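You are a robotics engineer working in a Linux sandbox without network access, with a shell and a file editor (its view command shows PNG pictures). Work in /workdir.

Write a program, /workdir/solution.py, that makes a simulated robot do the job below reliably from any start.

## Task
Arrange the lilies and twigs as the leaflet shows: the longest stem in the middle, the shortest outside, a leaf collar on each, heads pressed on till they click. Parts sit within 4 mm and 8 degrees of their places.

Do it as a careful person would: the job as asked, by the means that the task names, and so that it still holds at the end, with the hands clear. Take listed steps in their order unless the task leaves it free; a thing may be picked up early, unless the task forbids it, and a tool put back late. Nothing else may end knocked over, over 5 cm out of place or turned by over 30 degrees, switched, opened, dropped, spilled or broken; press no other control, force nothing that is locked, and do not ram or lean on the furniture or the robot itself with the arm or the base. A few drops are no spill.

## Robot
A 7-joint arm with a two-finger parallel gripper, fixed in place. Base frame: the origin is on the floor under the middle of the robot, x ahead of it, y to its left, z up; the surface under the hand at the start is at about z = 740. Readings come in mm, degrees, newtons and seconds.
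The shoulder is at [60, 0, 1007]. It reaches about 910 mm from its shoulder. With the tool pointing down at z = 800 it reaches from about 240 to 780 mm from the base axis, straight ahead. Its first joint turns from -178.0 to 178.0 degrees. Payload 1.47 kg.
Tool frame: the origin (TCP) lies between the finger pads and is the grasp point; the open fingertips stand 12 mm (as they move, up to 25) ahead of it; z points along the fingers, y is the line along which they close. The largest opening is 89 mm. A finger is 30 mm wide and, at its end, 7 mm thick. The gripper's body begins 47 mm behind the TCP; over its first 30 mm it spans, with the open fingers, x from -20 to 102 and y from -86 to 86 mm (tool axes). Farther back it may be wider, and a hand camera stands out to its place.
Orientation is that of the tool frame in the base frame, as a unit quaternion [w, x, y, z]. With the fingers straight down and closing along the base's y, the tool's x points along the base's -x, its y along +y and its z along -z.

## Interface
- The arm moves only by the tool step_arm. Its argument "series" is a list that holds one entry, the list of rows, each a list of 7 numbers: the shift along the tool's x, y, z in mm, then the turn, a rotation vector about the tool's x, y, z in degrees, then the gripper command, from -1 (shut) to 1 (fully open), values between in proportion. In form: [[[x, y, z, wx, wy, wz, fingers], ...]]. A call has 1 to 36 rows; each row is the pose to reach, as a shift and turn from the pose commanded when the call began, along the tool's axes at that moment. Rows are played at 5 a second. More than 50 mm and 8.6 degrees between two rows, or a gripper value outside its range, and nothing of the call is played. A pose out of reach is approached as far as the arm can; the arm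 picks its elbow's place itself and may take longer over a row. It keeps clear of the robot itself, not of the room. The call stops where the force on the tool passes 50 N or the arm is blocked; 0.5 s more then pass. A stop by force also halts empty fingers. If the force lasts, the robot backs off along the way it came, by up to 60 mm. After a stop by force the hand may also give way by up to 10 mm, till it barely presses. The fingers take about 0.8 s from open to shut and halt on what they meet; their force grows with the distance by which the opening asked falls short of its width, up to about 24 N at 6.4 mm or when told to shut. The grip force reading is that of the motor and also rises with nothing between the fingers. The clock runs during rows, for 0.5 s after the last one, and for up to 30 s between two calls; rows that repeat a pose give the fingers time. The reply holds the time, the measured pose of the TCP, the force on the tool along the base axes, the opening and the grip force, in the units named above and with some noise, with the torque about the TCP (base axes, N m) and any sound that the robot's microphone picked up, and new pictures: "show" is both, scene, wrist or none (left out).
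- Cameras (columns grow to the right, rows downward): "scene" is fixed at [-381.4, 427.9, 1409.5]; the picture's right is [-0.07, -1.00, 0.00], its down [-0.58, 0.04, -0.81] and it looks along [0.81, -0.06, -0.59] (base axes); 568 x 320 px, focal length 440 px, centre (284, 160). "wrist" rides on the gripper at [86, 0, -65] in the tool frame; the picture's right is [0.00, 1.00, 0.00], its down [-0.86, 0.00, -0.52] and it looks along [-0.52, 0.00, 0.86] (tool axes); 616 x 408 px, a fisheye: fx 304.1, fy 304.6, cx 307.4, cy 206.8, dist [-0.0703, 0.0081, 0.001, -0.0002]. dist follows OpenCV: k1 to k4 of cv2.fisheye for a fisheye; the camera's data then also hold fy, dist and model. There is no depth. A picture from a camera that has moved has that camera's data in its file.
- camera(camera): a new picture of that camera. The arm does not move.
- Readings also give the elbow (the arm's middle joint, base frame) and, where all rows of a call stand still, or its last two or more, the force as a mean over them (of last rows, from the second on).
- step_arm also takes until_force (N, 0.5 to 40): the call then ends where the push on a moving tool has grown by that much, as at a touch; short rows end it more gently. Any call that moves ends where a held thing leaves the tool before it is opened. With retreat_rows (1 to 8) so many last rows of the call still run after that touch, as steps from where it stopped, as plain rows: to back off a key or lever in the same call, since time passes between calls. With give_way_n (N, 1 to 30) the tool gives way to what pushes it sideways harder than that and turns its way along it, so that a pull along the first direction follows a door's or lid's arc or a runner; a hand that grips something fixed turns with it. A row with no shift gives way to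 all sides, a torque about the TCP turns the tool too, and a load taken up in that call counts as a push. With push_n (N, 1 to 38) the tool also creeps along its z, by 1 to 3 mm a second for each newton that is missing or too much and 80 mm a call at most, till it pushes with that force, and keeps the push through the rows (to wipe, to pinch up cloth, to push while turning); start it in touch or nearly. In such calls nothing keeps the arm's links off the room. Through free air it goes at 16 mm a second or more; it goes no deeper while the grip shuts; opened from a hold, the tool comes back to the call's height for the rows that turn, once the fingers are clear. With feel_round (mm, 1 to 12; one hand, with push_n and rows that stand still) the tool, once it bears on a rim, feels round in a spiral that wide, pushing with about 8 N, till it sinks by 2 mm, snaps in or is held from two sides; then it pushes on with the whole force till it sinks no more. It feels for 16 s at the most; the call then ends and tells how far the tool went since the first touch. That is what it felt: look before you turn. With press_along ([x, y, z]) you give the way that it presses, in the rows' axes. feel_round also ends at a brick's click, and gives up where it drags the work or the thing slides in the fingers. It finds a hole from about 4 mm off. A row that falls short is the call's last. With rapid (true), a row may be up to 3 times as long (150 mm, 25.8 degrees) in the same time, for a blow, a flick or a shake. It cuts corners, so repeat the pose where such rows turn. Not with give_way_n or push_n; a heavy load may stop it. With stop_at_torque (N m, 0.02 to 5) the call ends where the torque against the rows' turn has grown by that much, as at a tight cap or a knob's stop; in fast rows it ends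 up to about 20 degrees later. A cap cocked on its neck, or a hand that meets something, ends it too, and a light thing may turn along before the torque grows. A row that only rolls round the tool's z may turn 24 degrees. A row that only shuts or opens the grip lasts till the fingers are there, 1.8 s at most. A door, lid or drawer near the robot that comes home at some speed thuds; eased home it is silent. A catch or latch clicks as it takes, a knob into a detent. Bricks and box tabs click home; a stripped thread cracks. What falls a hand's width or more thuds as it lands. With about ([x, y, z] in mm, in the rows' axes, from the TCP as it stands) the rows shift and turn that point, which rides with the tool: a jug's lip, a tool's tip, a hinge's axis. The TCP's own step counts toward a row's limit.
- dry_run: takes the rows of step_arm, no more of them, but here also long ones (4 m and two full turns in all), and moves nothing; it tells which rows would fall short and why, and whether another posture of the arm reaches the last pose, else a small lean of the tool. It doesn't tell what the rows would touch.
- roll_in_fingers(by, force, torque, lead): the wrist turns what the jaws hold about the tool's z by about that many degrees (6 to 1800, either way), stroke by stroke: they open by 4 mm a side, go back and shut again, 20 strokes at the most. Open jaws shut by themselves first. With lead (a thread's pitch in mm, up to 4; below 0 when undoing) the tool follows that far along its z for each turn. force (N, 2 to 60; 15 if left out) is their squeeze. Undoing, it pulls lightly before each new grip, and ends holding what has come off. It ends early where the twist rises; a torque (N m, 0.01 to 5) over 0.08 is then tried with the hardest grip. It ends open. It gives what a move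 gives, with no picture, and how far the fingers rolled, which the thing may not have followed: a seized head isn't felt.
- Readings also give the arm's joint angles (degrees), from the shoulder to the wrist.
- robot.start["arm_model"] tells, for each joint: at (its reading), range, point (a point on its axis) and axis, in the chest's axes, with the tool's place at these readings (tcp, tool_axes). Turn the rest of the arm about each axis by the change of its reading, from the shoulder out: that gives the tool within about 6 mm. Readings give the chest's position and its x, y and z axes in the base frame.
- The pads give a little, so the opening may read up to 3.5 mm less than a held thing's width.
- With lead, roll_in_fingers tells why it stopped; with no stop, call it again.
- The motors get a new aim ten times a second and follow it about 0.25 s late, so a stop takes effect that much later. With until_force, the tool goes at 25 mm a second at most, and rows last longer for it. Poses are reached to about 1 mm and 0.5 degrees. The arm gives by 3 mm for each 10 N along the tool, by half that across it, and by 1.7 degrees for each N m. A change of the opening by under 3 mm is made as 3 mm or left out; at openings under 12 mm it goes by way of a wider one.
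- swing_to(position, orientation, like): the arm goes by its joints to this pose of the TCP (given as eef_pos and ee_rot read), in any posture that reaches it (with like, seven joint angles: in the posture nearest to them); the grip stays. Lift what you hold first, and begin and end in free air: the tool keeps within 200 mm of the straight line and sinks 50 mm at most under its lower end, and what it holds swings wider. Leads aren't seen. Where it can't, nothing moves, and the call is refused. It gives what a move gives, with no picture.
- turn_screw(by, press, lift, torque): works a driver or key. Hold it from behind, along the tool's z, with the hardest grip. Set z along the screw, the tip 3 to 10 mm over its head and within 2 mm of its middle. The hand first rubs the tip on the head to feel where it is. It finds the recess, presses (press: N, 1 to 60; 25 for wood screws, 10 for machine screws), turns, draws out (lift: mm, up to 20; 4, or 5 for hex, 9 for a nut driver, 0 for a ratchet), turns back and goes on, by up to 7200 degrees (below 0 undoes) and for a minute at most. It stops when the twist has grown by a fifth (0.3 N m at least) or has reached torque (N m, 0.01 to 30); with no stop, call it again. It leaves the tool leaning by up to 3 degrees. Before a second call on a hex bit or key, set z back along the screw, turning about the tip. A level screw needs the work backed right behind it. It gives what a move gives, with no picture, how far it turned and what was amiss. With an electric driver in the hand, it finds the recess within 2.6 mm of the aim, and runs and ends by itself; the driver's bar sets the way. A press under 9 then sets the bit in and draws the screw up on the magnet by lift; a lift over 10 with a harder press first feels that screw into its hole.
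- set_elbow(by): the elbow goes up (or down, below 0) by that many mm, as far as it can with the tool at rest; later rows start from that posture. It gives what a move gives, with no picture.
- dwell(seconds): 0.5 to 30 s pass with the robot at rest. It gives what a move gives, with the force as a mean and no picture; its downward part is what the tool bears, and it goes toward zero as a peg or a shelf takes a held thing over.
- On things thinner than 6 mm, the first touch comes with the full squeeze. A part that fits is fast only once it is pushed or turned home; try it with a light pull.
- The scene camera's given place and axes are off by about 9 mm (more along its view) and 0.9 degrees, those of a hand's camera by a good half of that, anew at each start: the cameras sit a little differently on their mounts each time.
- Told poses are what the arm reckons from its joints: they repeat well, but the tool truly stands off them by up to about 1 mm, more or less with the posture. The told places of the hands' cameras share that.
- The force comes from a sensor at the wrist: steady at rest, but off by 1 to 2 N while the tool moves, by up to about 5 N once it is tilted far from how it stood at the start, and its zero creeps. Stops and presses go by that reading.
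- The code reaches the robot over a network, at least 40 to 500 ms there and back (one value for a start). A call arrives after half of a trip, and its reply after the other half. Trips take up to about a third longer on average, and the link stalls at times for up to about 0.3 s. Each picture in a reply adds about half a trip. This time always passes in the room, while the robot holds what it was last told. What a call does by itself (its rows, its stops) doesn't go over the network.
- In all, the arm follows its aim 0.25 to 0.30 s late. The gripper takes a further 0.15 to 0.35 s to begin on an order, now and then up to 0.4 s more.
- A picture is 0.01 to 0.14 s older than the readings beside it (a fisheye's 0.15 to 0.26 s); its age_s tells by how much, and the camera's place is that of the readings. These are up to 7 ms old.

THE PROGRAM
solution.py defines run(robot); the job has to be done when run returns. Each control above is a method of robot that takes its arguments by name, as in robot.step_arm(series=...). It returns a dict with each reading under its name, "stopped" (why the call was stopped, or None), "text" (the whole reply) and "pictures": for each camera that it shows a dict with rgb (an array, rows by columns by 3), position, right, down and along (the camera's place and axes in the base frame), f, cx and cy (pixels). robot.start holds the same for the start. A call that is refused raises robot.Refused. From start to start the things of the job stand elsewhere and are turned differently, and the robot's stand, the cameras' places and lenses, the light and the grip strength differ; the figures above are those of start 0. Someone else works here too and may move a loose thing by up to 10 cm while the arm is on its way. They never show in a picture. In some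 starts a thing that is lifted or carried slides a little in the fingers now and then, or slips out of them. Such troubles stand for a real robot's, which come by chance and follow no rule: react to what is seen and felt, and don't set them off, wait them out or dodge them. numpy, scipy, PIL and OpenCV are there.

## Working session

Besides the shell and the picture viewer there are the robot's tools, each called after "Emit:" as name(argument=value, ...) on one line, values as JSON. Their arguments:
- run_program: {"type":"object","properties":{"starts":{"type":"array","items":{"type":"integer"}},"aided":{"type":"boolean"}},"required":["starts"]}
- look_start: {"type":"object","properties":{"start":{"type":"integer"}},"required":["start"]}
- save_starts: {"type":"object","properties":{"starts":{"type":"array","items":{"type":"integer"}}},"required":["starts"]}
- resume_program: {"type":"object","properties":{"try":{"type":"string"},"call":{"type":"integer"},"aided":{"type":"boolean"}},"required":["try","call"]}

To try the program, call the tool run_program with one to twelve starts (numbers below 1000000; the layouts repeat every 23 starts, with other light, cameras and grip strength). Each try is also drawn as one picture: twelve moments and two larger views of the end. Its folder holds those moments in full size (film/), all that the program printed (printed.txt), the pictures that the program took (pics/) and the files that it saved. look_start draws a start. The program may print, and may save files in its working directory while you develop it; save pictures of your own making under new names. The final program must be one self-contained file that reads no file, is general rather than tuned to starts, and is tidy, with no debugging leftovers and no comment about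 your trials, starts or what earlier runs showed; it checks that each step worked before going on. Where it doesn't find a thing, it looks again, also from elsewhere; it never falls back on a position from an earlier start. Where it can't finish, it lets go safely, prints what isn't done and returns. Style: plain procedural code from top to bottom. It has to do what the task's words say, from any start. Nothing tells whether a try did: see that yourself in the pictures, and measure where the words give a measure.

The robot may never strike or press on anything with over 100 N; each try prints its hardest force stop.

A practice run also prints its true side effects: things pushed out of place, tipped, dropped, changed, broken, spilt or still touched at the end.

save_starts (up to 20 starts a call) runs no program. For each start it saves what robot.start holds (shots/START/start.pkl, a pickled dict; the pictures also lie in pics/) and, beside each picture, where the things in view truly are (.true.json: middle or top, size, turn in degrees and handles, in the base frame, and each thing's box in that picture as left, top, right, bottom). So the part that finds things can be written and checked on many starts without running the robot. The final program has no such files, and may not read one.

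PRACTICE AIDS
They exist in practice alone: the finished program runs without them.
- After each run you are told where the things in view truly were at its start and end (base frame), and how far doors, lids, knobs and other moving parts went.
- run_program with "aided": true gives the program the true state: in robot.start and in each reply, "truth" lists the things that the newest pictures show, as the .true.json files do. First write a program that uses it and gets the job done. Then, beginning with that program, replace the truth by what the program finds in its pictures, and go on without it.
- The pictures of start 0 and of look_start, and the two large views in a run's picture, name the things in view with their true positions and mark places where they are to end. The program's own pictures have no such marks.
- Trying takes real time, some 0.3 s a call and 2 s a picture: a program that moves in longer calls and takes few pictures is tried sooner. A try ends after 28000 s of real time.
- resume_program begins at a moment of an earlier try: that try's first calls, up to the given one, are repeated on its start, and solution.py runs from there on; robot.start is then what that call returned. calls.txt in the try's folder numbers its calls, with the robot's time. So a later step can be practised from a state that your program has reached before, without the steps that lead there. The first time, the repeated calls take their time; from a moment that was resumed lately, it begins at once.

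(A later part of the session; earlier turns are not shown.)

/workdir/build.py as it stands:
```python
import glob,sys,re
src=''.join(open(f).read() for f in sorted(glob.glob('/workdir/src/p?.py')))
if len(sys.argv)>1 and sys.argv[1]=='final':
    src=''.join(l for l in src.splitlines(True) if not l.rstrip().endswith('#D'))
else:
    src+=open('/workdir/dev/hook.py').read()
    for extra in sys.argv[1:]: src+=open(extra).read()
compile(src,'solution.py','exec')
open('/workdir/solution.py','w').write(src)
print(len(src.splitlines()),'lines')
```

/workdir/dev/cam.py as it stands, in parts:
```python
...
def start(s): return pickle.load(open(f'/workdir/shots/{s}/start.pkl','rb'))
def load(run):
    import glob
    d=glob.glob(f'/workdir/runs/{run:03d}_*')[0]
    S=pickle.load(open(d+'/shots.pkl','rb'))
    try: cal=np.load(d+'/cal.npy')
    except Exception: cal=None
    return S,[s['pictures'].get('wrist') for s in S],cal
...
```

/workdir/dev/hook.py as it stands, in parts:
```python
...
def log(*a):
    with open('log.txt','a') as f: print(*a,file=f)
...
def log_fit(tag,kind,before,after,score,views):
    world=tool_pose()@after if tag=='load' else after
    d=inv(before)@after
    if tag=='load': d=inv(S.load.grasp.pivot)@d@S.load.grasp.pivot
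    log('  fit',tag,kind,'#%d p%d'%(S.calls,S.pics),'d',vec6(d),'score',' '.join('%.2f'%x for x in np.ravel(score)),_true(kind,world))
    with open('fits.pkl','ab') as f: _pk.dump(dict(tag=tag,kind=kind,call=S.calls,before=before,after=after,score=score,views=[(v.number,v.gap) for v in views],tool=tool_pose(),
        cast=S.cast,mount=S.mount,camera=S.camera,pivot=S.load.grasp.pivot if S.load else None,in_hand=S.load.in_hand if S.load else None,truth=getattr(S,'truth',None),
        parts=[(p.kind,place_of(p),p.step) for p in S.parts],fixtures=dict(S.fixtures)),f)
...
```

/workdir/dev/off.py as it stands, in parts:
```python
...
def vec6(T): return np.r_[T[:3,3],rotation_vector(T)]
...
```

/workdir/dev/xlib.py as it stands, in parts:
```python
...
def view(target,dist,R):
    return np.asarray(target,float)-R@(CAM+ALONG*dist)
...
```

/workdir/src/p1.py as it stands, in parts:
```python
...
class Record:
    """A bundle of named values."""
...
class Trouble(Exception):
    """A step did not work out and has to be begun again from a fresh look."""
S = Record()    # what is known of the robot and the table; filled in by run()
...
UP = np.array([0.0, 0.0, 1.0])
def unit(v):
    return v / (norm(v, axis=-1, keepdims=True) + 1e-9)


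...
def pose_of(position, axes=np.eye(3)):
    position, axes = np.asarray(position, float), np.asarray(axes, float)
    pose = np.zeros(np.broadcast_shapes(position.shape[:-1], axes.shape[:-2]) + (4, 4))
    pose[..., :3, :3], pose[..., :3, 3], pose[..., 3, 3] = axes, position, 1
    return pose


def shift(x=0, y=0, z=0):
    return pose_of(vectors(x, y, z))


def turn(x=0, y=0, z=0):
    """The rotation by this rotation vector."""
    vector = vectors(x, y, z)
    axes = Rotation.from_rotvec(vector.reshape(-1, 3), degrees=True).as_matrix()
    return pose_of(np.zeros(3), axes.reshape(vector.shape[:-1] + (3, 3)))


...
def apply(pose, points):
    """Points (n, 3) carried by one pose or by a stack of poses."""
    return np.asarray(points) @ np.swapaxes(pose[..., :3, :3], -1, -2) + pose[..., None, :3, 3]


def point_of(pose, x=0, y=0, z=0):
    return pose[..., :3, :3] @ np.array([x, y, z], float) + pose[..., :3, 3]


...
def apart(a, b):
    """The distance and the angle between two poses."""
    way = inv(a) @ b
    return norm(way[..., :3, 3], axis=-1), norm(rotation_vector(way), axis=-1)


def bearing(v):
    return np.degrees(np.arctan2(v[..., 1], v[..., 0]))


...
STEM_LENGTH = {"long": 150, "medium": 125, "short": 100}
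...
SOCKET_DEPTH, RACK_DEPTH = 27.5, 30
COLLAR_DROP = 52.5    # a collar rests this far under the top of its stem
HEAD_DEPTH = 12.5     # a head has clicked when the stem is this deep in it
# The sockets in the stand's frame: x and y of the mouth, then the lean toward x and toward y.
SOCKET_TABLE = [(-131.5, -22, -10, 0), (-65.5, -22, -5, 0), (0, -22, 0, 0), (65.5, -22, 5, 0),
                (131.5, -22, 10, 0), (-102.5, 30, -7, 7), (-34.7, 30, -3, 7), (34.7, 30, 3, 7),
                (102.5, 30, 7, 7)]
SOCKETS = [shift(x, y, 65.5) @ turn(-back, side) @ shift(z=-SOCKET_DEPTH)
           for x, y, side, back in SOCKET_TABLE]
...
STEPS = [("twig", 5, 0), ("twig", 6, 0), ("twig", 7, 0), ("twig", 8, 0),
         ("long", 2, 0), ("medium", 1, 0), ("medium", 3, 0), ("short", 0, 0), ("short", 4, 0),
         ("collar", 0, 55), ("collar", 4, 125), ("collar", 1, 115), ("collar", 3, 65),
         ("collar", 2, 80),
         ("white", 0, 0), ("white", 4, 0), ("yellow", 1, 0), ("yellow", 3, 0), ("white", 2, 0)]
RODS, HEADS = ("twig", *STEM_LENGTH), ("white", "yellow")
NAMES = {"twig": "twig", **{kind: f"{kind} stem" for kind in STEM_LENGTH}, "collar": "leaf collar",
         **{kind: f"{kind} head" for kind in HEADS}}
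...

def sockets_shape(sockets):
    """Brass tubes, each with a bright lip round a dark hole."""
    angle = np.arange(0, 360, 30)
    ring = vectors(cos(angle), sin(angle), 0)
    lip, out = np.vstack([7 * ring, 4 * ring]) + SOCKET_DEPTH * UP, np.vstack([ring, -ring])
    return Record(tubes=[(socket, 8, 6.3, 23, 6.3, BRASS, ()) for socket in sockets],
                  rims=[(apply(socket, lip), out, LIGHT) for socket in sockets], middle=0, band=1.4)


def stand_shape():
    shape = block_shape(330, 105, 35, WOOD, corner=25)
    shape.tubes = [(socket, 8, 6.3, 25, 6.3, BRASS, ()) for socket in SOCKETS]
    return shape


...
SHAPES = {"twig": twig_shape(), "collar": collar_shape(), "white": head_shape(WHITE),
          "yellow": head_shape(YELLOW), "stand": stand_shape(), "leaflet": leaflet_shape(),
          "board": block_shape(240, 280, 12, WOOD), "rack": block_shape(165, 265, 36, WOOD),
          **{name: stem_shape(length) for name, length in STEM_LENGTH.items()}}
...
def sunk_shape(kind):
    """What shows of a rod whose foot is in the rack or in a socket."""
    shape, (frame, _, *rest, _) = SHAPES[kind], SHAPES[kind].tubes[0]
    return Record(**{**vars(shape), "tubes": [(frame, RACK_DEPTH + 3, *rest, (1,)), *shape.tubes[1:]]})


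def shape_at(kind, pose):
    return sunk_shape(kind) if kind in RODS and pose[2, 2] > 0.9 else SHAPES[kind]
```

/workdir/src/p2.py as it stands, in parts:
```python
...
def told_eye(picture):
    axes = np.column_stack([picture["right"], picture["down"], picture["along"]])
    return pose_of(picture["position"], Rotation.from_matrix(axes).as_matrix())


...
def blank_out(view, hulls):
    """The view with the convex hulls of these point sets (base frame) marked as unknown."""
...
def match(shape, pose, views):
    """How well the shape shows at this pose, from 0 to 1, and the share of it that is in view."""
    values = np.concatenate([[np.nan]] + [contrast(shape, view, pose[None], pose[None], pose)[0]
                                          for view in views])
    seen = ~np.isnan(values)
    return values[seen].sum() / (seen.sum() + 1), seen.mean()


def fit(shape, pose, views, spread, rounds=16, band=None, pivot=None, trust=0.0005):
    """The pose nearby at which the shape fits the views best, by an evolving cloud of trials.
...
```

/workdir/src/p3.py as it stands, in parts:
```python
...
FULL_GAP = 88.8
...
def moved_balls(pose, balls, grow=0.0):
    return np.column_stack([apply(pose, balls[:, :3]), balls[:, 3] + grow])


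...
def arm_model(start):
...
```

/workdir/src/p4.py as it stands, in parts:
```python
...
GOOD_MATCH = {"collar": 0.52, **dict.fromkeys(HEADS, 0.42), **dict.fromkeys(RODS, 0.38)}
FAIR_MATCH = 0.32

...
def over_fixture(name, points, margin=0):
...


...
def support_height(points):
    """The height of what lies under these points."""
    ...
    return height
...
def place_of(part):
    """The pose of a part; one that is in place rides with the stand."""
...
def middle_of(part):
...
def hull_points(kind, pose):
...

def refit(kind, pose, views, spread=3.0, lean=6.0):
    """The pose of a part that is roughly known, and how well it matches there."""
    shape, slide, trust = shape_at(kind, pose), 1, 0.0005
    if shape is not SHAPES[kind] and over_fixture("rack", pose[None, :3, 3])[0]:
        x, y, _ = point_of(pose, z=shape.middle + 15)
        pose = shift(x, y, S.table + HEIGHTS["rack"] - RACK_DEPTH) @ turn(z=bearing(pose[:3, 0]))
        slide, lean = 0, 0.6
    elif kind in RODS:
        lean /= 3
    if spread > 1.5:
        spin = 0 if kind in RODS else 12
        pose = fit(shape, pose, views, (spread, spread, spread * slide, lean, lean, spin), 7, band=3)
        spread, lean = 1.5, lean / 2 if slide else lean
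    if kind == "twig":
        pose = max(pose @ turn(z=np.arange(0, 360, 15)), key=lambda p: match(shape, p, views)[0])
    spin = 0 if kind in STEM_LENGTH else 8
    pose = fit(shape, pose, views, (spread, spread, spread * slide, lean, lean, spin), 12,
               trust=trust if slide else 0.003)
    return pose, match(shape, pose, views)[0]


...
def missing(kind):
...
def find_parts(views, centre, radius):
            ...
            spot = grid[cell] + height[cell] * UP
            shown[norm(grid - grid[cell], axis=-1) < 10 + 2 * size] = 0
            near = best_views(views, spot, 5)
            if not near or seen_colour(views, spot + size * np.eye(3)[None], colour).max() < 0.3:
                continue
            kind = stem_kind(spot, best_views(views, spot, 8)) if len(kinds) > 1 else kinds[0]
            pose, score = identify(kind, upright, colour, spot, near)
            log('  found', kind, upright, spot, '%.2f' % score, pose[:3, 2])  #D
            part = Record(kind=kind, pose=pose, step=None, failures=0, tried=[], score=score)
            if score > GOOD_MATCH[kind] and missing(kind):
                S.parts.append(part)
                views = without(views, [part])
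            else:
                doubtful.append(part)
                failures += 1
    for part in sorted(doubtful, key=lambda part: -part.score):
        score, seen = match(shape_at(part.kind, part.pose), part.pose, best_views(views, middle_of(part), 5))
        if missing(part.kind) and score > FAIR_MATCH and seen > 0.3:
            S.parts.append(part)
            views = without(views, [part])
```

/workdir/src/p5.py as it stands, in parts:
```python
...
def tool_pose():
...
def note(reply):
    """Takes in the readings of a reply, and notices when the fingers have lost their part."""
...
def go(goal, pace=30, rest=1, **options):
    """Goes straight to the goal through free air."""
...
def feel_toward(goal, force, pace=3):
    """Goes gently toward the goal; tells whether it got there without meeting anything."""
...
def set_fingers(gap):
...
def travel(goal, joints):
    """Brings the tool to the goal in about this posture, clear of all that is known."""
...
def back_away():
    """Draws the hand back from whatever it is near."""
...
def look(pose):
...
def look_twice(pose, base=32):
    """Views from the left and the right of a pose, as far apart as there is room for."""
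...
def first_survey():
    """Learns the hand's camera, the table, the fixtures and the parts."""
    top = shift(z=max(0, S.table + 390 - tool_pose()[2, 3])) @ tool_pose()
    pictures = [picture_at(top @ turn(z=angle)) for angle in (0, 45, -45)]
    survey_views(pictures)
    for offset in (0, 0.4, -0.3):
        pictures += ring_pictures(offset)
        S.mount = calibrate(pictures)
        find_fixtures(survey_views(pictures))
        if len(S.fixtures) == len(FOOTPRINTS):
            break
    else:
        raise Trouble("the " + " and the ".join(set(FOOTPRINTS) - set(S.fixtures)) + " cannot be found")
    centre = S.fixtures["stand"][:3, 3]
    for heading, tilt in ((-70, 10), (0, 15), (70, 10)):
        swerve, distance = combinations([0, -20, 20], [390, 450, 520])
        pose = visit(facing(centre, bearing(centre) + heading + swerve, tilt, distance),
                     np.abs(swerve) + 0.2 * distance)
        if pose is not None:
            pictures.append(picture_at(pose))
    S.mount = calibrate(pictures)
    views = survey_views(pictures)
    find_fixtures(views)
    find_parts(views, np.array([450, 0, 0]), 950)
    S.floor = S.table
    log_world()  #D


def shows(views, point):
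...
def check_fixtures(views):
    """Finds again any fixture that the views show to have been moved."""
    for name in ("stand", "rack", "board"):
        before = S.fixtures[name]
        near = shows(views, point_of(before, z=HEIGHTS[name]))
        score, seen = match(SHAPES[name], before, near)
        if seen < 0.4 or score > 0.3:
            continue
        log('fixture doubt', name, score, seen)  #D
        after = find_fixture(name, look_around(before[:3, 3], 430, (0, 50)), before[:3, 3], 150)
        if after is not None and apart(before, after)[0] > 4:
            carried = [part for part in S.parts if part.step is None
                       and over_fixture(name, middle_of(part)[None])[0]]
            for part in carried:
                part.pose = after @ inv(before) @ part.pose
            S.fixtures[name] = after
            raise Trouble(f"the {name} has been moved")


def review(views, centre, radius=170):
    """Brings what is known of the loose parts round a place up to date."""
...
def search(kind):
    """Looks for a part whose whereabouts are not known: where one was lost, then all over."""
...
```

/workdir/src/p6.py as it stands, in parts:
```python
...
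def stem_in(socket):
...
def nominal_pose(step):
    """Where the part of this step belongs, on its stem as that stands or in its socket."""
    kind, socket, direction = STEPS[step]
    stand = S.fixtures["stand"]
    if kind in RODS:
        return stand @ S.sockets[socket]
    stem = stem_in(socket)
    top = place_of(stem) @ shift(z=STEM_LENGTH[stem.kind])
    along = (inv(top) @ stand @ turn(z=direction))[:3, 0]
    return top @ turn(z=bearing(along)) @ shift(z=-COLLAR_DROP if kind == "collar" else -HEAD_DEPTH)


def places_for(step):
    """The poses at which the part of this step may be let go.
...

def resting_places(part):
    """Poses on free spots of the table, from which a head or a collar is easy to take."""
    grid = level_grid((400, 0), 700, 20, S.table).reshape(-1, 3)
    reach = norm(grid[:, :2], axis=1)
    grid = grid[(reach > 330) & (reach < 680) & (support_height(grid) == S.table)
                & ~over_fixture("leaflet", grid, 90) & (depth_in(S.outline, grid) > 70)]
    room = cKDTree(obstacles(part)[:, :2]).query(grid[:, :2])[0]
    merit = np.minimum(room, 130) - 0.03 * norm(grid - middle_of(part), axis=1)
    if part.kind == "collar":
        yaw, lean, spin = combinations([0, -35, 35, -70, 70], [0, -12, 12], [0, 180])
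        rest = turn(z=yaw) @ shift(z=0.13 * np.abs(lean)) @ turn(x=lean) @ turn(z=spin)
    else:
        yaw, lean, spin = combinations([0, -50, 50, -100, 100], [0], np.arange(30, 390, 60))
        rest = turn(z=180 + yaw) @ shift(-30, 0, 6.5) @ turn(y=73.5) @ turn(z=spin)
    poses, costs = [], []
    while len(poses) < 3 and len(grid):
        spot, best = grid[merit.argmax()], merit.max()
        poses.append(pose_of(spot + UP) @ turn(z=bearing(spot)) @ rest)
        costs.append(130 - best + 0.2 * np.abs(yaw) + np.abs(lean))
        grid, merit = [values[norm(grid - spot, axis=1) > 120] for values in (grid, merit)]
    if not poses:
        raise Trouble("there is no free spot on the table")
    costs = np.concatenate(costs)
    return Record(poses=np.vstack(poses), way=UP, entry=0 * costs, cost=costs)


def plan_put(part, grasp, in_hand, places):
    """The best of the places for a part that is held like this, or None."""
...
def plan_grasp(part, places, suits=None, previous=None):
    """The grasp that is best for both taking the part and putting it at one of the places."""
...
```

```bash
cd /workdir; python - <<'E'
p=open('src/p1.py').read()
a=p.index("SOCKET_TABLE = ["); b=p.index("SOCKETS = [")
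p=p[:a]+'''SOCKET_TABLE = [(-132, -22.3, -10, 0), (-66, -22.3, -5, 0), (0, -22.3, 0, 0), (66, -22.3, 5, 0),
                (132, -22.3, 10, 0), (-103, 30.3, -7, 7), (-35, 30.3, -3, 7), (35, 30.3, 3, 7),
                (103, 30.3, 7, 7)]
'''+p[b:]
p=p.replace("COLLAR_DROP = 52.5 ","COLLAR_DROP = 52   ")
p=p.replace("def sockets_shape(sockets):","def sockets_shape():").replace("for socket in sockets]","for socket in SOCKETS]")
p=p.replace('''          "board": block''','''          "sockets": sockets_shape(),
          "board": block''')
open('src/p1.py','w').write(p)

p=open('src/p4.py').read()
p=p.replace('''def refit(''','''def pieces_of(kind, pose):
    """Convex point sets that together cover a part closely."""
    if kind in RODS:
        return [hull_points(kind, pose)]
    return [apply(pose, patch) for patch, _ in SHAPES[kind].patches]


def can_rest(kind, pose):
    """Whether a part could lie like this: on something, and not sunk into it."""
    balls = moved_balls(pose, SHAPES[kind].balls)
    height = (balls[:, 2] - balls[:, 3] - support_height(balls[:, :3])).min()
    standing = shape_at(kind, pose) is not SHAPES[kind]
    return standing or -8 < height < (100 if over_fixture("stand", balls[:, :3], 30).any() else 20)


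def refit(''')
p=p.replace('''            part = Record(kind=kind, pose=pose, step=None, failures=0, tried=[], score=score)
''','''            score *= can_rest(kind, pose)
            part = Record(kind=kind, pose=pose, step=None, failures=0, tried=[], score=score)
''')
p=p.replace("if missing(part.kind) and score > FAIR_MATCH and seen > 0.3:","if missing(part.kind) and min(score, part.score) > FAIR_MATCH and seen > 0.3:")
open('src/p4.py','w').write(p)

p=open('src/p6.py').read()
p=p.replace("S.sockets[socket]","SOCKETS[socket]")
p=p.replace('''def resting_places(part):
    """Poses on free spots of the table, from which a head or a collar is easy to take."""
''','''def rack_places():
    """The poses of a rod in any hole of the rack that is known to be free."""
    holes = S.fixtures["rack"] @ S.holes
    feet = np.array([place_of(part)[:3, 3] for part in S.parts])
    holes = holes[norm(holes[:, None, :3, 3] - feet, axis=-1).min(1) > 15]
    poses = (holes[:, None] @ turn(z=np.arange(0, 360, 30))).reshape(-1, 4, 4)
    return Record(poses=poses, way=UP, entry=np.full(len(poses), RACK_DEPTH), cost=np.zeros(len(poses)))


def resting_places(part):
    """Poses on free spots of the table, from which a head or a collar is easy to take."""
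''')
open('src/p6.py','w').write(p)
p=open('src/p5.py').read()
p=p.replace("    S.floor = S.table\n","    S.floor = S.table\n    S.holes = np.array([inv(S.fixtures[\"rack\"]) @ part.pose for part in S.parts\n                        if shape_at(part.kind, part.pose) is not SHAPES[part.kind]]).reshape(-1, 4, 4)\n")
p=p.replace("if seen < 0.4 or score > 0.3:","if seen < 0.4 or score > 0.22:")
open('src/p5.py','w').write(p)
E
cat > src/p7.py <<'E'


# ---------------------------------------------------------------- taking a part

# How unsure a part's seat in the fingers is, when it is snug and when it has slid.
IN_HAND_SPREADS = {
    "twig": ((1, 0.5, 0.7, 1.5, 0.7, 5), (3, 0.7, 5, 2.5, 5, 20)),
    "collar": ((0.8, 0.3, 0.5, 0.7, 1.2, 2), (4, 0.5, 3, 2, 8, 8)),
    **dict.fromkeys(STEM_LENGTH, ((0.7, 0.3, 0.7, 0.4, 0.7, 0), (2, 0.4, 5, 0.7, 5, 0))),
    **dict.fromkeys(HEADS, ((1, 0.5, 1, 1.5, 2, 3), (4, 0.7, 4, 3, 10, 6)))}


def loose_parts(kind):
    return [part for part in S.parts if part.step is None and part.kind == kind]


def lose(part):
    S.parts.remove(part)
    S.last_seen.append(middle_of(part))


def behind(views, parts):
    """The views with just what these parts cover marked as unknown."""
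    pieces = [piece for part in parts for piece in pieces_of(part.kind, place_of(part))]
    return [blank_out(view, pieces) for view in views]


def see_part(part, views, spread):
    """Measures a loose part afresh."""
    shape = shape_at(part.kind, part.pose)
    clear = behind(views, [other for other in S.parts if other is not part
                           and norm(middle_of(other) - middle_of(part)) < 170])
    if match(shape, part.pose, clear)[1] > 0.5:
        views = clear
    pose, score = refit(part.kind, part.pose, views, spread, 2 * spread)
    log_fit('part', part.kind, part.pose, pose, score, views)  #D
    latest, seen = match(shape, pose, views[-1:])
    if score < FAIR_MATCH or seen > 0.25 and latest < POOR_MATCH:
        lose(part)
        raise Trouble(f"the {NAMES[part.kind]} is not where it was")
    part.pose = pose


def approach(part, grasp, places, suits):
    """Brings the open fingers near the part, looking at it on the way; gives the grasp to use."""
    if S.order > 35:
        set_fingers(25)
    views = []
    for _ in range(5):
        travel(grasp.tool @ shift(z=-70), grasp.joints)
        if views:
            set_fingers(grasp.opening)
            views = views[:2] + [look(grasp.tool @ shift(z=-42))]
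            see_part(part, views, 1)
        else:
            views = look_twice(grasp.tool @ shift(z=-70))
            check_fixtures(views)
            review(views, middle_of(part))
            if part not in S.parts:
                raise Trouble(f"the {NAMES[part.kind]} has been moved")
            see_part(part, views, 3)
        before, grasp = grasp, plan_grasp(part, places, suits, grasp)
        if grasp is None:
            raise Trouble(f"the {NAMES[part.kind]} cannot be taken as it lies")
        distance, angle = apart(before.tool, grasp.tool)
        if len(views) == 3 and distance < 6 and angle < 12 and grasp.width == before.width:
            return grasp
        if angle > 60:
            views = []
    raise Trouble(f"the {NAMES[part.kind]} is hard to make out")


def take(part, grasp, places, suits=None):
    """Takes a part and lifts it clear, with a grasp that lets it be put at one of the places."""
    part.failures += 1
    grasp = approach(part, grasp, places, suits)
    part.tried.append(grasp.style)
    go(grasp.tool @ shift(z=-36))
    feel_toward(grasp.tool, 5)
    if apart(tool_pose(), grasp.tool)[0] > 4:
        raise Trouble(f"the fingers met something on their way to the {NAMES[part.kind]}")
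    set_fingers(0)
    log('gap', S.gap, grasp.width, vec6(inv(grasp.tool) @ tool_pose()))  #D
    if abs(S.gap - grasp.width) > 2.5 + 0.08 * grasp.width:
        set_fingers(grasp.opening)
        raise Trouble(f"the fingers did not close on the {NAMES[part.kind]} as planned")
    S.parts.remove(part)
    S.load = Record(kind=part.kind, part=part, grasp=grasp, in_hand=grasp.in_hand, failures=0)
    way = part.pose[:3, 2] if part.pose[2, 2] > 0.9 else UP
    height = 75 if over_fixture("stand", part.pose[None, :3, 3])[0] else 55
    if not feel_toward(pose_of(height * way) @ tool_pose(), 8, 5):
        raise Trouble(f"the {NAMES[part.kind]} caught on something")
    see_load([look(tool_pose())])


def see_load(views):
    """Measures how the part sits in the fingers, allowing that it may have slid."""
    shape, before, pivot = SHAPES[S.load.kind], S.load.in_hand, S.load.grasp.pivot
    views = [Record(**{**vars(view), "told": S.camera}) for view in views]
    snug, slid = IN_HAND_SPREADS[S.load.kind]
    poses = [fit(shape, before, views, snug, pivot=pivot, trust=0.004),
             fit(shape, fit(shape, before, views, slid, band=3, pivot=pivot, trust=0.004), views,
                 snug, pivot=pivot, trust=0.002)]
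    scores = [match(shape, pose, views)[0] for pose in poses]
    S.load.in_hand = poses[int(scores[1] > scores[0] + 0.05)]
    log_fit('load', S.load.kind, before, S.load.in_hand, scores, views)  #D


# ---------------------------------------------------------------- putting a part in place

def parts_in(socket):
    return [part for part in S.parts if part.step is not None and STEPS[part.step][1] == socket]


def see_stand(views):
    """Measures the stand afresh, by its sockets."""
    shape, before = SHAPES["sockets"], S.fixtures["stand"]
    poses = [fit(shape, pose, views, (1.2, 1.2, 0, 0, 0, 0.3), 10, trust=0.003)
             for pose in (before, fit(shape, before, views, (5, 5, 0, 0, 0, 1.5), 8, band=3))]
    scores = [match(shape, pose, views)[0] for pose in poses]
    S.fixtures["stand"] = poses[int(scores[1] > scores[0] + 0.05)]
    log_fit('stand', 'stand', before, S.fixtures["stand"], scores, views)  #D


def see_rod(socket, views):
    """Measures how the rod in a socket leans, with all that it carries; tells if it is there."""
    rod = stem_in(socket)
    shape, before = sunk_shape(rod.kind), place_of(rod)
    views = behind(views, [part for part in S.parts if part.step is not None and part is not rod])
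    pose = before.copy()
    pose[:3, 3] += point_of(S.fixtures["stand"] @ SOCKETS[socket], z=14) - point_of(before, z=14)
    pose = fit(shape, pose, views, (0.7, 0.7, 0, 1.8, 1.8, 0), pivot=shift(z=14), trust=0.003)
    score, seen = match(shape, pose, views)
    log_fit('rod%d' % socket, rod.kind, before, pose, (score, seen), views)  #D
    if score > POOR_MATCH:
        change = inv(S.fixtures["stand"]) @ pose @ inv(rod.pose)
        for part in parts_in(socket):
            part.pose = change @ part.pose
    return score > POOR_MATCH or seen < 0.15


def see_place(step, views):
    """Measures the socket or the stem that is to take the part in the fingers."""
    kind, socket, _ = STEPS[step]
    views = [blank_out(view, pieces_of(kind, view.tool @ S.load.in_hand)) for view in views]
    see_stand(views)
    if kind not in RODS and not see_rod(socket, views):
        raise Trouble("the stem is not seen in its socket")


def plan_for_load(places):
    plan = plan_put(S.load, S.load.grasp, S.load.in_hand, places)
    if plan is None:
        raise Trouble(f"the {NAMES[S.load.kind]} cannot be put down as it is held")
    return plan


def tool_over(plan, height=0.0):
    """The tool's pose that holds the part this far over its place."""
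    return pose_of(height * plan.way) @ plan.pose @ inv(S.load.in_hand)


def height_over(plan):
    return (tool_pose()[:3, 3] - tool_over(plan)[:3, 3]) @ plan.way


def line_up(step):
    """Brings the part just over its place, looking at both on the way; gives the plan."""
    plan = plan_for_load(places_for(step))
    for _ in range(3):
        travel(plan.hover, plan.joints)
        views = look_twice(plan.hover)
        check_fixtures(views)
        see_load(views)
        see_place(step, views)
        before, plan = plan, plan_for_load(places_for(step))
        if apart(before.hover, plan.hover)[1] < 20:
            break
    travel(plan.hover, plan.joints)
    relative = inv(nominal_pose(step)) @ plan.pose
    for _ in range(3):
        near = tool_over(plan, plan.entry + 14)
        views.append(look(near))
        see_load(views[-1:])
        see_place(step, views)
        plan.pose = nominal_pose(step) @ relative
        if apart(near, tool_over(plan, plan.entry + 14))[0] < 3:
            break
    return plan


def engage(plan):
    """Lowers the part until it has gone in, trying a little aside whenever it meets the rim."""
    aim, enough = plan.pose, min(12, 0.55 * plan.entry)
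    across = unit(np.cross(plan.way, tool_pose()[:3, 1]))
    sideways = np.array([across, np.cross(plan.way, across)])
    for offset in ((0, 0), (2, 0), (-2, 0), (0, 2), (0, -2), (4, 0), (-4, 0)):
        plan.pose = pose_of(offset @ sideways) @ aim
        go(tool_over(plan, plan.entry + 7))
        free = feel_toward(tool_over(plan, -2), 4.5, 2)
        log('engage', offset, free, 'height %.1f of %.1f' % (height_over(plan), plan.entry), S.reading['force'])  #D
        if plan.entry - height_over(plan) > enough:
            return
        go(pose_of(7 * plan.way) @ tool_pose())
    raise Trouble(f"the {NAMES[S.load.kind]} does not go in")


def press_home(plan):
    """Presses a head on until it clicks."""
    for force in (18, 26):
        if not S.clicked:
            free = feel_toward(pose_of(-(3 + 0.4 * force) * plan.way) @ tool_pose(), force, 0.4)
            log('press', free, S.clicked, 'height %.1f' % height_over(plan), S.reading['force'])  #D
            if free:
                break
    if not S.clicked:
        go(tool_over(plan, plan.entry + 20), 10)
        raise Trouble("the head did not click")


def let_go(plan, step=None):
    """Opens the fingers and draws the hand away; gives the part."""
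    load, S.load = S.load, None
    part, pose = load.part, plan.pose
    if step is not None:
        spin = bearing((inv(nominal_pose(step)) @ tool_pose() @ load.in_hand)[:3, 0])
        pose = inv(S.fixtures["stand"]) @ nominal_pose(step) @ turn(z=spin)
    part.pose, part.step = pose, step
    S.parts.append(part)
    set_fingers(load.grasp.opening)
    here = tool_pose()
    feel_toward(here @ shift(z=-65) if plan.along_tool else pose_of(65 * plan.way) @ here, 6, 5)
    return part


def check_part(part, views):
    """Makes sure that a part sits in its place; if not, it counts as loose or as lost again."""
    kind, socket, _ = STEPS[part.step]
    there = see_rod(socket, views)
    if kind in RODS:
        if not there:
            lose(part)
        return
    shape, expected = SHAPES[kind], place_of(part)
    views = behind(views, [other for other in S.parts if other.step is not None
                           and STEPS[other.step][1] != socket])
    pose = fit(shape, expected, views, (1.2, 1.2, 2, 1.5, 1.5, 5), trust=0.002)
    (score, seen), error = match(shape, pose, views), inv(nominal_pose(part.step)) @ pose
    twist = (bearing(error[:3, 0]) + 90) % 180 - 90 if kind == "collar" else 0
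    log_fit('placed', kind, expected, pose, (score, seen, twist, error[2, 3]), views)  #D
    if seen > 0.15 and score < POOR_MATCH:
        lose(part)
    elif kind == "collar" and (error[2, 3] > 6 or abs(twist) > 6):
        part.pose, part.step = pose, None


def put(step):
    """Puts the part in the fingers in its place and checks it there."""
    plan = line_up(step)
    S.clicked = False
    engage(plan)
    if S.load.kind in HEADS:
        press_home(plan)
    part = let_go(plan, step)
    views = look_twice(tool_pose())
    see_stand(views)
    check_part(part, views)
    if part not in parts_in(STEPS[step][1]):
        raise Trouble(f"the {NAMES[part.kind]} does not sit in its place")


def set_aside():
    """Puts the part in the fingers back in the rack, or down on a free spot of the table."""
    plan = plan_for_load(rack_places() if S.load.kind in RODS else resting_places(S.load.part))
    travel(plan.hover, plan.joints)
    see_load([look(plan.hover)])
    if S.load.kind in RODS:
        engage(plan)
    else:
        go(tool_over(plan, 14))
        feel_toward(tool_over(plan, -5), 4, 2)
    let_go(plan).tried = []


# ---------------------------------------------------------------- the job

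def fetch(step):
    """Takes a part for this step, if need be after laying it where it is better to take."""
    kind, places = STEPS[step][0], places_for(step)
    suits = (lambda g: g.width > 40 and -80 < g.style[1] < -20) if kind in HEADS else (lambda g: g.width < 20)
    if not loose_parts(kind):
        search(kind)
    options = [(plan_grasp(part, places, suits), part) for part in loose_parts(kind)]
    options = [(grasp, part) for grasp, part in options if grasp]
    if options:
        grasp, part = min(options, key=lambda o: o[0].cost + 60 * o[1].failures)
        return take(part, grasp, places, suits)
    for part in loose_parts(kind):
        spots = resting_places(part)
        grasp = plan_grasp(part, spots) if kind not in RODS else None
        if grasp:
            take(part, grasp, spots)
            set_aside()
            return fetch(step)
    raise Trouble(f"no {NAMES[kind]} can be taken")


def next_step():
    return min(set(range(len(STEPS))) - {part.step for part in S.parts}, default=None)


def begin(robot):
    S.robot, S.load, S.clicked = robot, None, False
    note(robot.start)
    S.order, S.arm = FULL_GAP, arm_model(robot.start)
    S.camera, S.mount = inv(tool_pose()) @ told_eye(robot.start["pictures"]["wrist"]), np.eye(4)
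    S.table, S.fixtures, S.parts, S.last_seen = 740, {}, [], []
    S.floor = S.table + 280


def run(robot):
    begin(robot)
    first_survey()
    tries = np.zeros(len(STEPS), int)
    while (step := next_step()) is not None and tries[step] < 7:
        tries[step] += 1
        try:
            log('=== step', step, STEPS[step], 'call', S.calls)  #D
            if S.load and (S.load.kind != STEPS[step][0] or S.load.failures > 1):
                set_aside()
            if not S.load:
                fetch(step)
            put(step)
        except Trouble as trouble:
            log('TROUBLE', trouble)  #D
            if S.load:
                S.load.failures += 1
            back_away()
    print('done' if step is None else f'stopped at {step}', tries.tolist())
E
sed -i 's/^FAIR_MATCH = 0.32/FAIR_MATCH, POOR_MATCH = 0.32, 0.19/' src/p4.py; python build.py
```

```text
1960 lines
```

Emit:
run_program(starts=[0,1], aided=true)

```text
start 0: the program ran to its end; ended at 1009 s after 370 calls; force stops 0; side effects: none; picture: runs/019_start0/film.png
truly, at the start (base frame, mm): wooden flower stand middle [419.0, 328.0, 773.0], turned -60.0 degrees; short green stem middle [129.0, 522.0, 796.0], turned -39.0 degrees; green leaf collar middle [335.0, 141.0, 755.0], turned -64.0 degrees; medium green stem middle [167.0, 569.0, 808.0], turned -39.0 degrees; green leaf collar middle [280.0, 215.0, 755.0], turned -155.0 degrees; long green stem middle [213.0, 531.0, 821.0], turned -39.0 degrees; green leaf collar middle [739.0, 92.0, 767.0], turned -59.0 degrees; medium green stem middle [222.0, 446.0, 808.0], turned -39.0 degrees; green leaf collar middle [546.0, 417.0, 755.0], turned 83.0 degrees; short green stem middle [175.0, 484.0, 796.0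], turned -39.0 degrees; green leaf collar middle [654.0, 221.0, 767.0], turned 67.0 degrees; brown willow twig middle [228.0, 617.0, 852.0], turned -39.0 degrees; brown willow twig middle [298.0, 560.0, 852.0], turned -39.0 degrees; brown willow twig middle [279.0, 678.0, 852.0], turned -39.0 degrees; brown willow twig middle [348.0, 621.0, 852.0], turned -39.0 degrees; white lily head middle [402.0, 131.0, 755.0], turned -73.0 degrees
truly, at the end (base frame, mm): wooden flower stand middle [419.0, 328.0, 773.0], turned -60.0 degrees; short green stem middle [470.0, 197.0, 827.0], turned -96.0 degrees; green leaf collar middle [439.0, 252.0, 866.0], turned 3.0 degrees; medium green stem middle [365.0, 379.0, 840.0], turned -92.0 degrees; green leaf collar middle [472.0, 194.0, 840.0], turned 65.0 degrees; long green stem middle [400.0, 316.0, 853.0], turned -84.0 degrees; green leaf collar middle [328.0, 439.0, 840.0], turned 176.0 degrees; medium green stem middle [437.0, 255.0, 840.0], turned -90.0 degrees; green leaf collar middle [522.0, 422.0, 747.0], turned 103.0 degrees; short green stem middle [330.0, 436.0, 827.0], turned -71.0 degrees; green leaf collar middle [364.0, 382.0, 866.0], turned 55.0 degrees; brown willow twig middle [437.0, 385.0, 883.0], turned 17.0 degrees; brown willow twig middle [399.0, 451.0, 882.0], turned -37.0 degrees; brown willow twig middle [561.0, 186.0, 787.0], turned -150.0 degrees; brown willow twig middle [478.0, 316.0, 883.0], turned -16.0 degrees; white lily head middle [402.0, 131.0, 755.0], turned -73.0 degrees
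stopped at 13 [1, 1, 1, 1, 1, 1, 1, 1, 1, 1, 1, 1, 1, 7, 0, 0, 0, 0, 0]

start 1: the program ran to its end; ended at 1140 s after 432 calls; force stops 0; side effects: none; picture: runs/019_start1/film.png
truly, at the start (base frame, mm): wooden flower stand middle [460.0, -107.0, 773.0], turned -89.0 degrees; short green stem middle [300.0, 230.0, 796.0], turned -80.0 degrees; green leaf collar middle [430.0, -566.0, 755.0], turned 149.0 degrees; medium green stem middle [359.0, 240.0, 808.0], turned -80.0 degrees; green leaf collar middle [282.0, -425.0, 767.0], turned 116.0 degrees; long green stem middle [369.0, 181.0, 821.0], turned -80.0 degrees; green leaf collar middle [433.0, -409.0, 767.0], turned 145.0 degrees; medium green stem middle [320.0, 112.0, 808.0], turned -80.0 degrees; green leaf collar middle [415.0, -480.0, 767.0], turned 28.0 degrees; short green stem middle [310.0, 171.0, 796.0], turned -80.0 degrees; green leaf collar middle [219.0, -325.0, 755.0], turned -147.0 degrees; brown willow twig middle [437.0, 237.0, 852.0], turned -80.0 degrees; brown willow twig middle [452.0, 148.0, 852.0], turned -80.0 degrees; brown willow twig middle [515.0, 250.0, 852.0], turned -80.0 degrees; brown willow twig middle [530.0, 162.0, 852.0], turned -80.0 degrees; white lily head middle [575.0, -354.0, 756.0], turned -60.0 degrees
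truly, at the end (base frame, mm): wooden flower stand middle [460.0, -107.0, 773.0], turned -89.0 degrees; short green stem middle [434.0, 31.0, 827.0], turned -54.0 degrees; green leaf collar middle [439.0, -561.0, 752.0], turned -166.0 degrees; medium green stem middle [435.0, -36.0, 840.0], turned -169.0 degrees; green leaf collar middle [438.0, -180.0, 866.0], turned -24.0 degrees; long green stem middle [435.0, -108.0, 853.0], turned -108.0 degrees; green leaf collar middle [433.0, 35.0, 840.0], turned -34.0 degrees; medium green stem middle [439.0, -178.0, 840.0], turned 160.0 degrees; green leaf collar middle [440.0, -249.0, 840.0], turned -144.0 degrees; short green stem middle [440.0, -246.0, 827.0], turned 162.0 degrees; green leaf collar middle [435.0, -32.0, 866.0], turned -154.0 degrees; brown willow twig middle [506.0, -223.0, 882.0], turned -78.0 degrees; brown willow twig middle [500.0, 11.0, 882.0], turned -88.0 degrees; brown willow twig middle [503.0, -65.0, 883.0], turned -37.0 degrees; brown willow twig middle [505.0, -146.0, 883.0], turned -55.0 degrees; white lily head middle [575.0, -354.0, 756.0], turned -60.0 degrees
stopped at 13 [1, 1, 1, 1, 1, 1, 1, 1, 1, 1, 1, 1, 7, 7, 0, 0, 0, 0, 0]
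```

```bash
cd /workdir; ./lg 19 0 3 3; ./lg 19 0 13 | head -30; echo; ./lg 19 1 12 13 | grep -v "^plan.*None" | head -70
```

```text
=== step 3 ('twig', 8, 0) call 102
plan twig [278.9 678.3 850.8] n 16 (([182. , 24. , 0. , 24.4, 0. ]), (6.7), '29+4', ([82.3, 45.2, -0.7, 47.8, -21.9, 81.3, 79.6]))
 fit part twig #105 p43 d [0.6 0.5 0. 0.5 -0.2 -7.7] score 0.54 ERR [-0.1 -0.2 0.5] tilt 1/1 yaw -44/-39.0
plan twig [278.8 677.8 850.8] n 16 (([182. , 24. , 0. , 24.4, 0. ]), (6.7), '37+3', ([83.4, 56.6, -1.7, 27.6, -21.7, 92.5, 84. ]))
 fit part twig #108 p44 d [1. -0.7 0. -0.3 -0.4 -0.9] score 0.51 ERR [-0.1 -0.5 0.5] tilt 1/1 yaw -45/-39.0
plan twig [278.9 677.5 850.8] n 14 (([182. , 35. , -3.4, 24.4, 0. ]), (6.7), '51+3', ([88.7, 53.7, -3.6, 37.1, -31.6, 89.1, 91.1]))
gap 6.4 6.7 [-0.3 -0.4 -0.1 0.4 0.1 0.3]
 fit load twig #113 p45 d [0.7 -0.6 -0.1 -0.1 0.1 -3. ] score 0.55 0.49 ERR [0.1 1.3 -0.5] tilt 1/2 yaw -48/-47.0
 fit load twig #116 p47 d [0.5 0.3 -0.1 -1.7 -0.2 6.8] score 0.40 0.37 ERR [1.7 -0.3 -1. ] tilt 9/10 yaw -23/-29.0
 fit stand stand #116 p47 d [0.3 -0.8 0. 0. 0. -0. ] score 0.22 0.22 
 fit load twig #118 p48 d [-0.6 0.3 5.1 -0.1 4.2 -36.1] score 0.46 0.58 ERR [-4. -1. 5.1] tilt 14/11 yaw -52/-21.0
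 fit stand stand #118 p48 d [0.1 0.1 0. 0. 0. -0.1] score 0.22 0.22 
 fit load twig #119 p49 d [-0.2 0. 0.2 -0.1 -0.1 -1.5] score 0.49 0.51 ERR [-2.8 -3.8 5.5] tilt 10/9 yaw -17/15.0
 fit stand stand #119 p49 d [-0. 0. 0. 0. 0. -0.] score 0.22 0.22 
engage (0, 0) False height 3.5 of 27.5 [0.4, 0.0, 0.6]
 fit stand stand #125 p51 d [-0.1 0.3 0. 0. 0. -0. ] score 0.26 0.26 
 fit rod8 twig #125 p51 d [1. 0.2 0.1 -0.1 -5.4 0. ] score 0.24 0.99 ERR [25.2 -62.9 1.5] tilt 5/10 yaw -15/-16.0
=== step 13 ('collar', 2, 80) call 343
plan collar [546.9 417.3 751.9] n 3 (([4.8, 45. , -10.1, 24.4, 3. ]), (14.0), '114+69', ([-30.1, 77.5, 71.5, 92.6, -22.3, 48.3, -42.9]))
 fit part collar #350 p134 d [-1.4 -0.3 0.5 0.9 0.3 -0. ] score 0.85 ERR [1.2 -1.1 0.7] tilt 0/0 yaw 83/83.0
plan collar [547.2 415.9 752.4] n 2 (([4.8, 45. , -10.1, 24.4, 3. ]), (14.0), '114+53', ([-29.8, 77.7, 71.5, 91.5, -22. , 49.5, -42.5]))
 fit part collar #353 p135 d [0. -0.1 0.1 -0.1 -0. 0.1] score 0.84 ERR [1.3 -1.1 0.8] tilt 0/0 yaw 84/83.0
plan collar [547.3 415.9 752.5] n 2 (([4.8, 45. , -10.1, 24.4, 3. ]), (14.0), '113+52', ([-29.7, 77.6, 71.4, 91.5, -21.9, 49.5, -42.7]))
gap 0.0 14.0 [0.1 0.3 0.2 -0.1 -0.3 -0. ]
TROUBLE the fingers did not close on the leaf collar as planned
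=== step 13 ('collar', 2, 80) call 358
plan collar [547.3 415.9 752.5] n 2 (([4.8, -45. , 10.1, 24.4, 3. ]), (14.0), '116+51', ([-29.5, 77. , 70.9, 91.6, -21. , 49.3, 136.7]))
gone collar [547.3 415.9 752.5]
 found collar True [507.3 450.9 748. ] 0.21 [0.1 0.1 1. ]
 found collar True [522.3 405.9 748. ] 0.33 [-0.3 -0.1 0.9]
 found collar True [513.3 435.9 748. ] 0.27 [-0.1 0. 1. ]
 found collar True [528.3 420.9 748. ] 0.26 [-0.1 -0. 1. ]
 found collar True [516.3 390.9 748. ] 0.29 [0. -0.1 1. ]
 found collar True [531.3 438.9 748. ] 0.27 [-0.3 0.2 0.9]
 found collar False [507.3 450.9 748. ] 0.54 [0.9 0.1 -0.4]
 found collar False [522.3 405.9 748. ] 0.81 [-1. -0.2 0. ]
TROUBLE the leaf collar has been moved
=== step 13 ('collar', 2, 80) call 365
plan collar [524.7 422.4 747.8] n 0 None
plan collar [524.7 422.4 747.8] n 0 None
TROUBLE no leaf collar can be taken
=== step 13 ('collar', 2, 80) call 366
plan collar [524.7 422.4 747.8] n 0 None
plan collar [524.7 422.4 747.8] n 0 None
TROUBLE no leaf collar can be taken
=== step 13 ('collar', 2, 80) call 367
plan collar [524.7 422.4 747.8] n 0 None

=== step 12 ('collar', 3, 65) call 325
plan collar [283.4 -424.9 762. ] n 36 (([1.3, 0. , 0. , 24.4, 1. ]), (14.0), '17+54', ([-59.1, 11.1, 0.2, 124.3, -9.2, 45. , 8.1]))
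 fit part collar #329 p118 d [0.4 -0.2 2.1 -6.3 -0.6 -3.6] score 0.85 ERR [0.5 -0. 0.4] tilt 0/0 yaw 116/116.0
plan collar [282.5 -425. 764.1] n 60 (([1.3, 0. , 0. , 24.4, 0. ]), (14.0), '22+56', ([-62.3, 11.3, 0. , 124. , -0.2, 44.9, 1.9]))
 fit part collar #332 p119 d [0. 0. -0.2 -0.2 -0. 0.1] score 0.86 ERR [0.4 -0. 0.3] tilt 0/0 yaw 116/116.0
plan collar [282.4 -425. 764. ] n 60 (([1.3, 0. , 0. , 24.4, 0. ]), (14.0), '16+56', ([-62.4, 11.3, -0. , 124. , 0.1, 44.9, 1.5]))
gap 13.9 14.0 [0.3 0.6 -0. 0. -0.1 -0.2]
 fit load collar #337 p120 d [-0.6 -0.5 0.1 0.6 0.2 0.2] score 0.51 0.51 ERR [-0.4 -0.7 -0.6] tilt 1/0 yaw 116/116.0
 fit load collar #342 p122 d [0.3 0.1 -0.4 -0.2 -0.2 -0.5] score 0.72 0.72 ERR [-0.3 0.5 -0.2] tilt 6/7 yaw -24/-24.0
 fit stand stand #342 p122 d [0.6 0.4 0. 0. 0. -0.1] score 0.20 0.20 
 fit rod3 medium #342 p122 d [1.3 1.6 0. 1.2 -0.3 -0. ] score 0.75 0.89 ERR [-0.5 0.7 0.3] tilt 5/5 yaw -119/160.0
TROUBLE there is no free way to the next place
=== step 12 ('collar', 3, 65) call 343
TROUBLE there is no free way to the next place
=== step 12 ('collar', 3, 65) call 344
TROUBLE there is no free way to the next place
=== step 12 ('collar', 3, 65) call 345
TROUBLE there is no free way to the next place
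=== step 12 ('collar', 3, 65) call 346
TROUBLE there is no free way to the next place
=== step 12 ('collar', 3, 65) call 347
TROUBLE there is no free way to the next place
=== step 12 ('collar', 3, 65) call 348
 fit load collar #351 p123 d [-0.5 0.1 0.5 0.5 0.6 0. ] score 0.55 0.55 ERR [0.7 0.1 0.1] tilt 1/1 yaw -127/-127.0
plan collar [300. 400. 753.] n 45 (([1.3, 0. , 0. , 24.4, 0. ]), (14.0), '8+56', ([59. , 10.2, 0. , 127.8, 0. , 42. , 5.9]))
 fit part collar #358 p125 d [-0. 0.1 -2.2 0.2 -1.2 0.1] score 0.83 ERR [0.2 -0.7 -0.9] tilt 1/0 yaw -127/-127.0
plan collar [300.2 400.2 750.8] n 49 (([1.3, 0. , 0. , 24.4, 0. ]), (14.0), '12+50', ([59.1, 11.3, 0. , 126.1, -0.2, 43.8, 6. ]))
 fit part collar #361 p126 d [-0.1 -0.1 -0.2 -0. 0.4 0. ] score 0.82 ERR [0.1 -0.7 -1.1] tilt 1/0 yaw -127/-127.0
plan collar [300.1 400.3 750.6] n 47 (([1.3, 0. , 0. , 24.4, 0. ]), (14.0), '12+49', ([59.1, 10.9, 0. , 126.7, -0.2, 43.1, 6. ]))
gap 13.9 14.0 [0. 0.5 0.1 -0.1 0.1 -0.2]
 fit load collar #366 p127 d [-1. -0.1 0.6 1.2 0.5 -0.1] score 0.58 0.58 ERR [-0.1 -0.2 -0.8] tilt 1/0 yaw -127/-127.0
 fit load collar #371 p129 d [0.3 0.2 -0.1 0.6 -0.4 0.2] score 0.78 0.78 ERR [0.6 0.3 -1.4] tilt 5/7 yaw -24/-24.0
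 fit stand stand #371 p129 d [0.2 -0. 0. 0. 0. 0.1] score 0.21 0.21 
 fit rod3 medium #371 p129 d [-0.6 0. 0. 0.2 0.3 -0. ] score 0.76 0.94 ERR [-0.6 0.8 0.3] tilt 5/5 yaw -119/160.0
 fit load collar #373 p130 d [-0.1 0.1 -0. -0.1 -0.4 0.7] score 0.69 0.68 ERR [1.2 -0.2 -1.6] tilt 6/7 yaw -23/-24.0
 fit stand stand #373 p130 d [-0. 0. 0. 0. 0. 0.] score 0.21 0.21 
 fit rod3 medium #373 p130 d [0.1 0. 0. 0. -0.1 0. ] score 0.75 0.88 ERR [-0.5 0.8 0.3] tilt 5/5 yaw -119/160.0
engage (0, 0) True height -0.9 of 52.0 [0.1, -0.4, 2.2]
 fit stand stand #379 p132 d [0. -0.2 0. 0. 0. -0. ] score 0.18 0.18 
 fit rod3 medium #379 p132 d [-0.3 -0.9 0. -0.9 0.6 0. ] score 0.67 0.01 ERR [-0.8 0.5 0.3] tilt 6/6 yaw -119/160.0
 fit placed collar #379 p132 d [-0.1 0.5 -0. -1.2 -0.5 -0.6] score 0.79 0.87 -0.44 -0.02 ERR [0.2 0.5 -0. ] tilt 5/6 yaw -24/-24.0
=== step 13 ('collar', 2, 80) call 379
 found collar True [454.2 -580. 748. ] 0.49 [-0. 0. 1.]
 found collar True [430.2 -565. 748. ] 0.81 [-0. 0. 1.]
plan collar [430.4 -565.5 752.9] n 5 (([4.8, -15. , 1.5, 24.4, 3. ]), (14.0), '83+18', ([-73.7, 56. , 4.1, 58.9, 30.6, 74.1, 133. ]))
 fit part collar #387 p136 d [0.2 -0.5 -0.8 0.4 -0.5 -0.3] score 0.79 ERR [0.7 1.1 0.4] tilt 1/0 yaw 148/149.0
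plan collar [430.6 -565. 752.1] n 5 (([4.8, -15. , 1.5, 24.4, 3. ]), (14.0), '84+18', ([-73.4, 55.7, 4.1, 59.2, 30.1, 73.9, 133.7]))
 fit part collar #390 p137 d [0.2 0.1 -0. -0.1 -0.2 0.1] score 0.79 ERR [0.4 1.1 0.3] tilt 1/0 yaw 148/149.0
plan collar [430.4 -564.9 752. ] n 5 (([4.8, -15. , 1.5, 24.4, 3. ]), (14.0), '84+18', ([-73.4, 56.2, 4. , 58.3, 30. , 74.5, 134. ]))
gap 4.4 14.0 [-2.7 -0. -5.3 0.4 -0.5 -0. ]
TROUBLE the fingers did not close on the leaf collar as planned
=== step 13 ('collar', 2, 80) call 395
plan collar [430.4 -564.9 752. ] n 5 (([4.8, -30. , 8. , 24.4, 3. ]), (14.0), '102+18', ([-78.5, 43.6, 7.9, 85.3, 45.1, 54.4, 118.3]))
 fit part collar #398 p139 d [-2. -4.3 15.4 3.4 12. 7.4] score 0.42 ERR [-2. -6.9 11.3] tilt 13/86 yaw 156/-171.0
plan collar [432.5 -560.4 767.1] n 38 (([4.8, -15. , 1.5, 24.4, 0. ]), (14.0), '35+17', ([-53.5, 48.3, -0.6, 64.6, -5.7, 67.7, -27. ]))
 fit part collar #403 p141 d [-0.2 -3.1 -6.3 -2.4 9.2 11.5] score 0.43 ERR [-2. -5.1 4.4] tilt 21/86 yaw 169/-171.0
plan collar [433.1 -558.6 760.3] n 12 (([4.8, -15. , 1.5, 24.4, 1. ]), (14.0), '43+19', ([-55.9, 38.4, -0.1, 84.3, -0.7, 49.9, -43. ]))
 fit part collar #406 p142 d [-0.9 -0.6 -0.4 -1.6 4. -2.4] score 0.45 ERR [-1.9 -4.9 3.9] tilt 24/86 yaw 167/-171.0
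plan collar [433.3 -558.4 759.9] n 11 (([4.8, -15. , 1.5, 24.4, 1. ]), (14.0), '33+18', ([-58.4, 37.1, 0.8, 87.1, 4.7, 47.2, -46.5]))
TROUBLE the fingers met something on their way to the leaf collar
=== step 13 ('collar', 2, 80) call 409
plan collar [433.3 -558.4 759.9] n 11 (([4.8, -30. , 8. , 24.4, 0. ]), (14.0), '42+21', ([-53.3, 50.6, -0.6, 61.1, -6.1, 71. , -37. ]))
 fit part collar #412 p144 d [2. 3.3 -0.1 7. -2.9 4.5] score 0.45 ERR [-4.4 -5. 3.2] tilt 24/85 yaw 171/-169.0
plan collar [431.7 -559.8 759.2] n 3 (([4.8, -15. , 1.5, 24.4, 0. ]), (14.0), '66+19', ([-59.6, 46. , 0.8, 70.2, 6.2, 62.6, -54.1]))
 fit part collar #415 p145 d [0.2 -0. -0.1 -0.4 0.2 0.2] score 0.41 ERR [-4.5 -5.1 3. ] tilt 24/85 yaw 172/-169.0
plan collar [431.5 -559.9 759. ] n 3 (([4.8, -15. , 1.5, 24.4, 1. ]), (14.0), '93+19', ([-59.8, 46.2, 0.8, 69.7, 6.4, 63. , -54.7]))
gap 0.0 14.0 [0.7 1. -3.2 -0. 0.2 0. ]
TROUBLE the fingers did not close on the leaf collar as planned
=== step 13 ('collar', 2, 80) call 420
plan collar [431.5 -559.9 759. ] n 3 (([4.8, 15. , -1.5, 24.4, 1. ]), (14.0), '54+49', ([-59.8, 46.2, 0.8, 69.7, 6.4, 63. , 125.3]))
```

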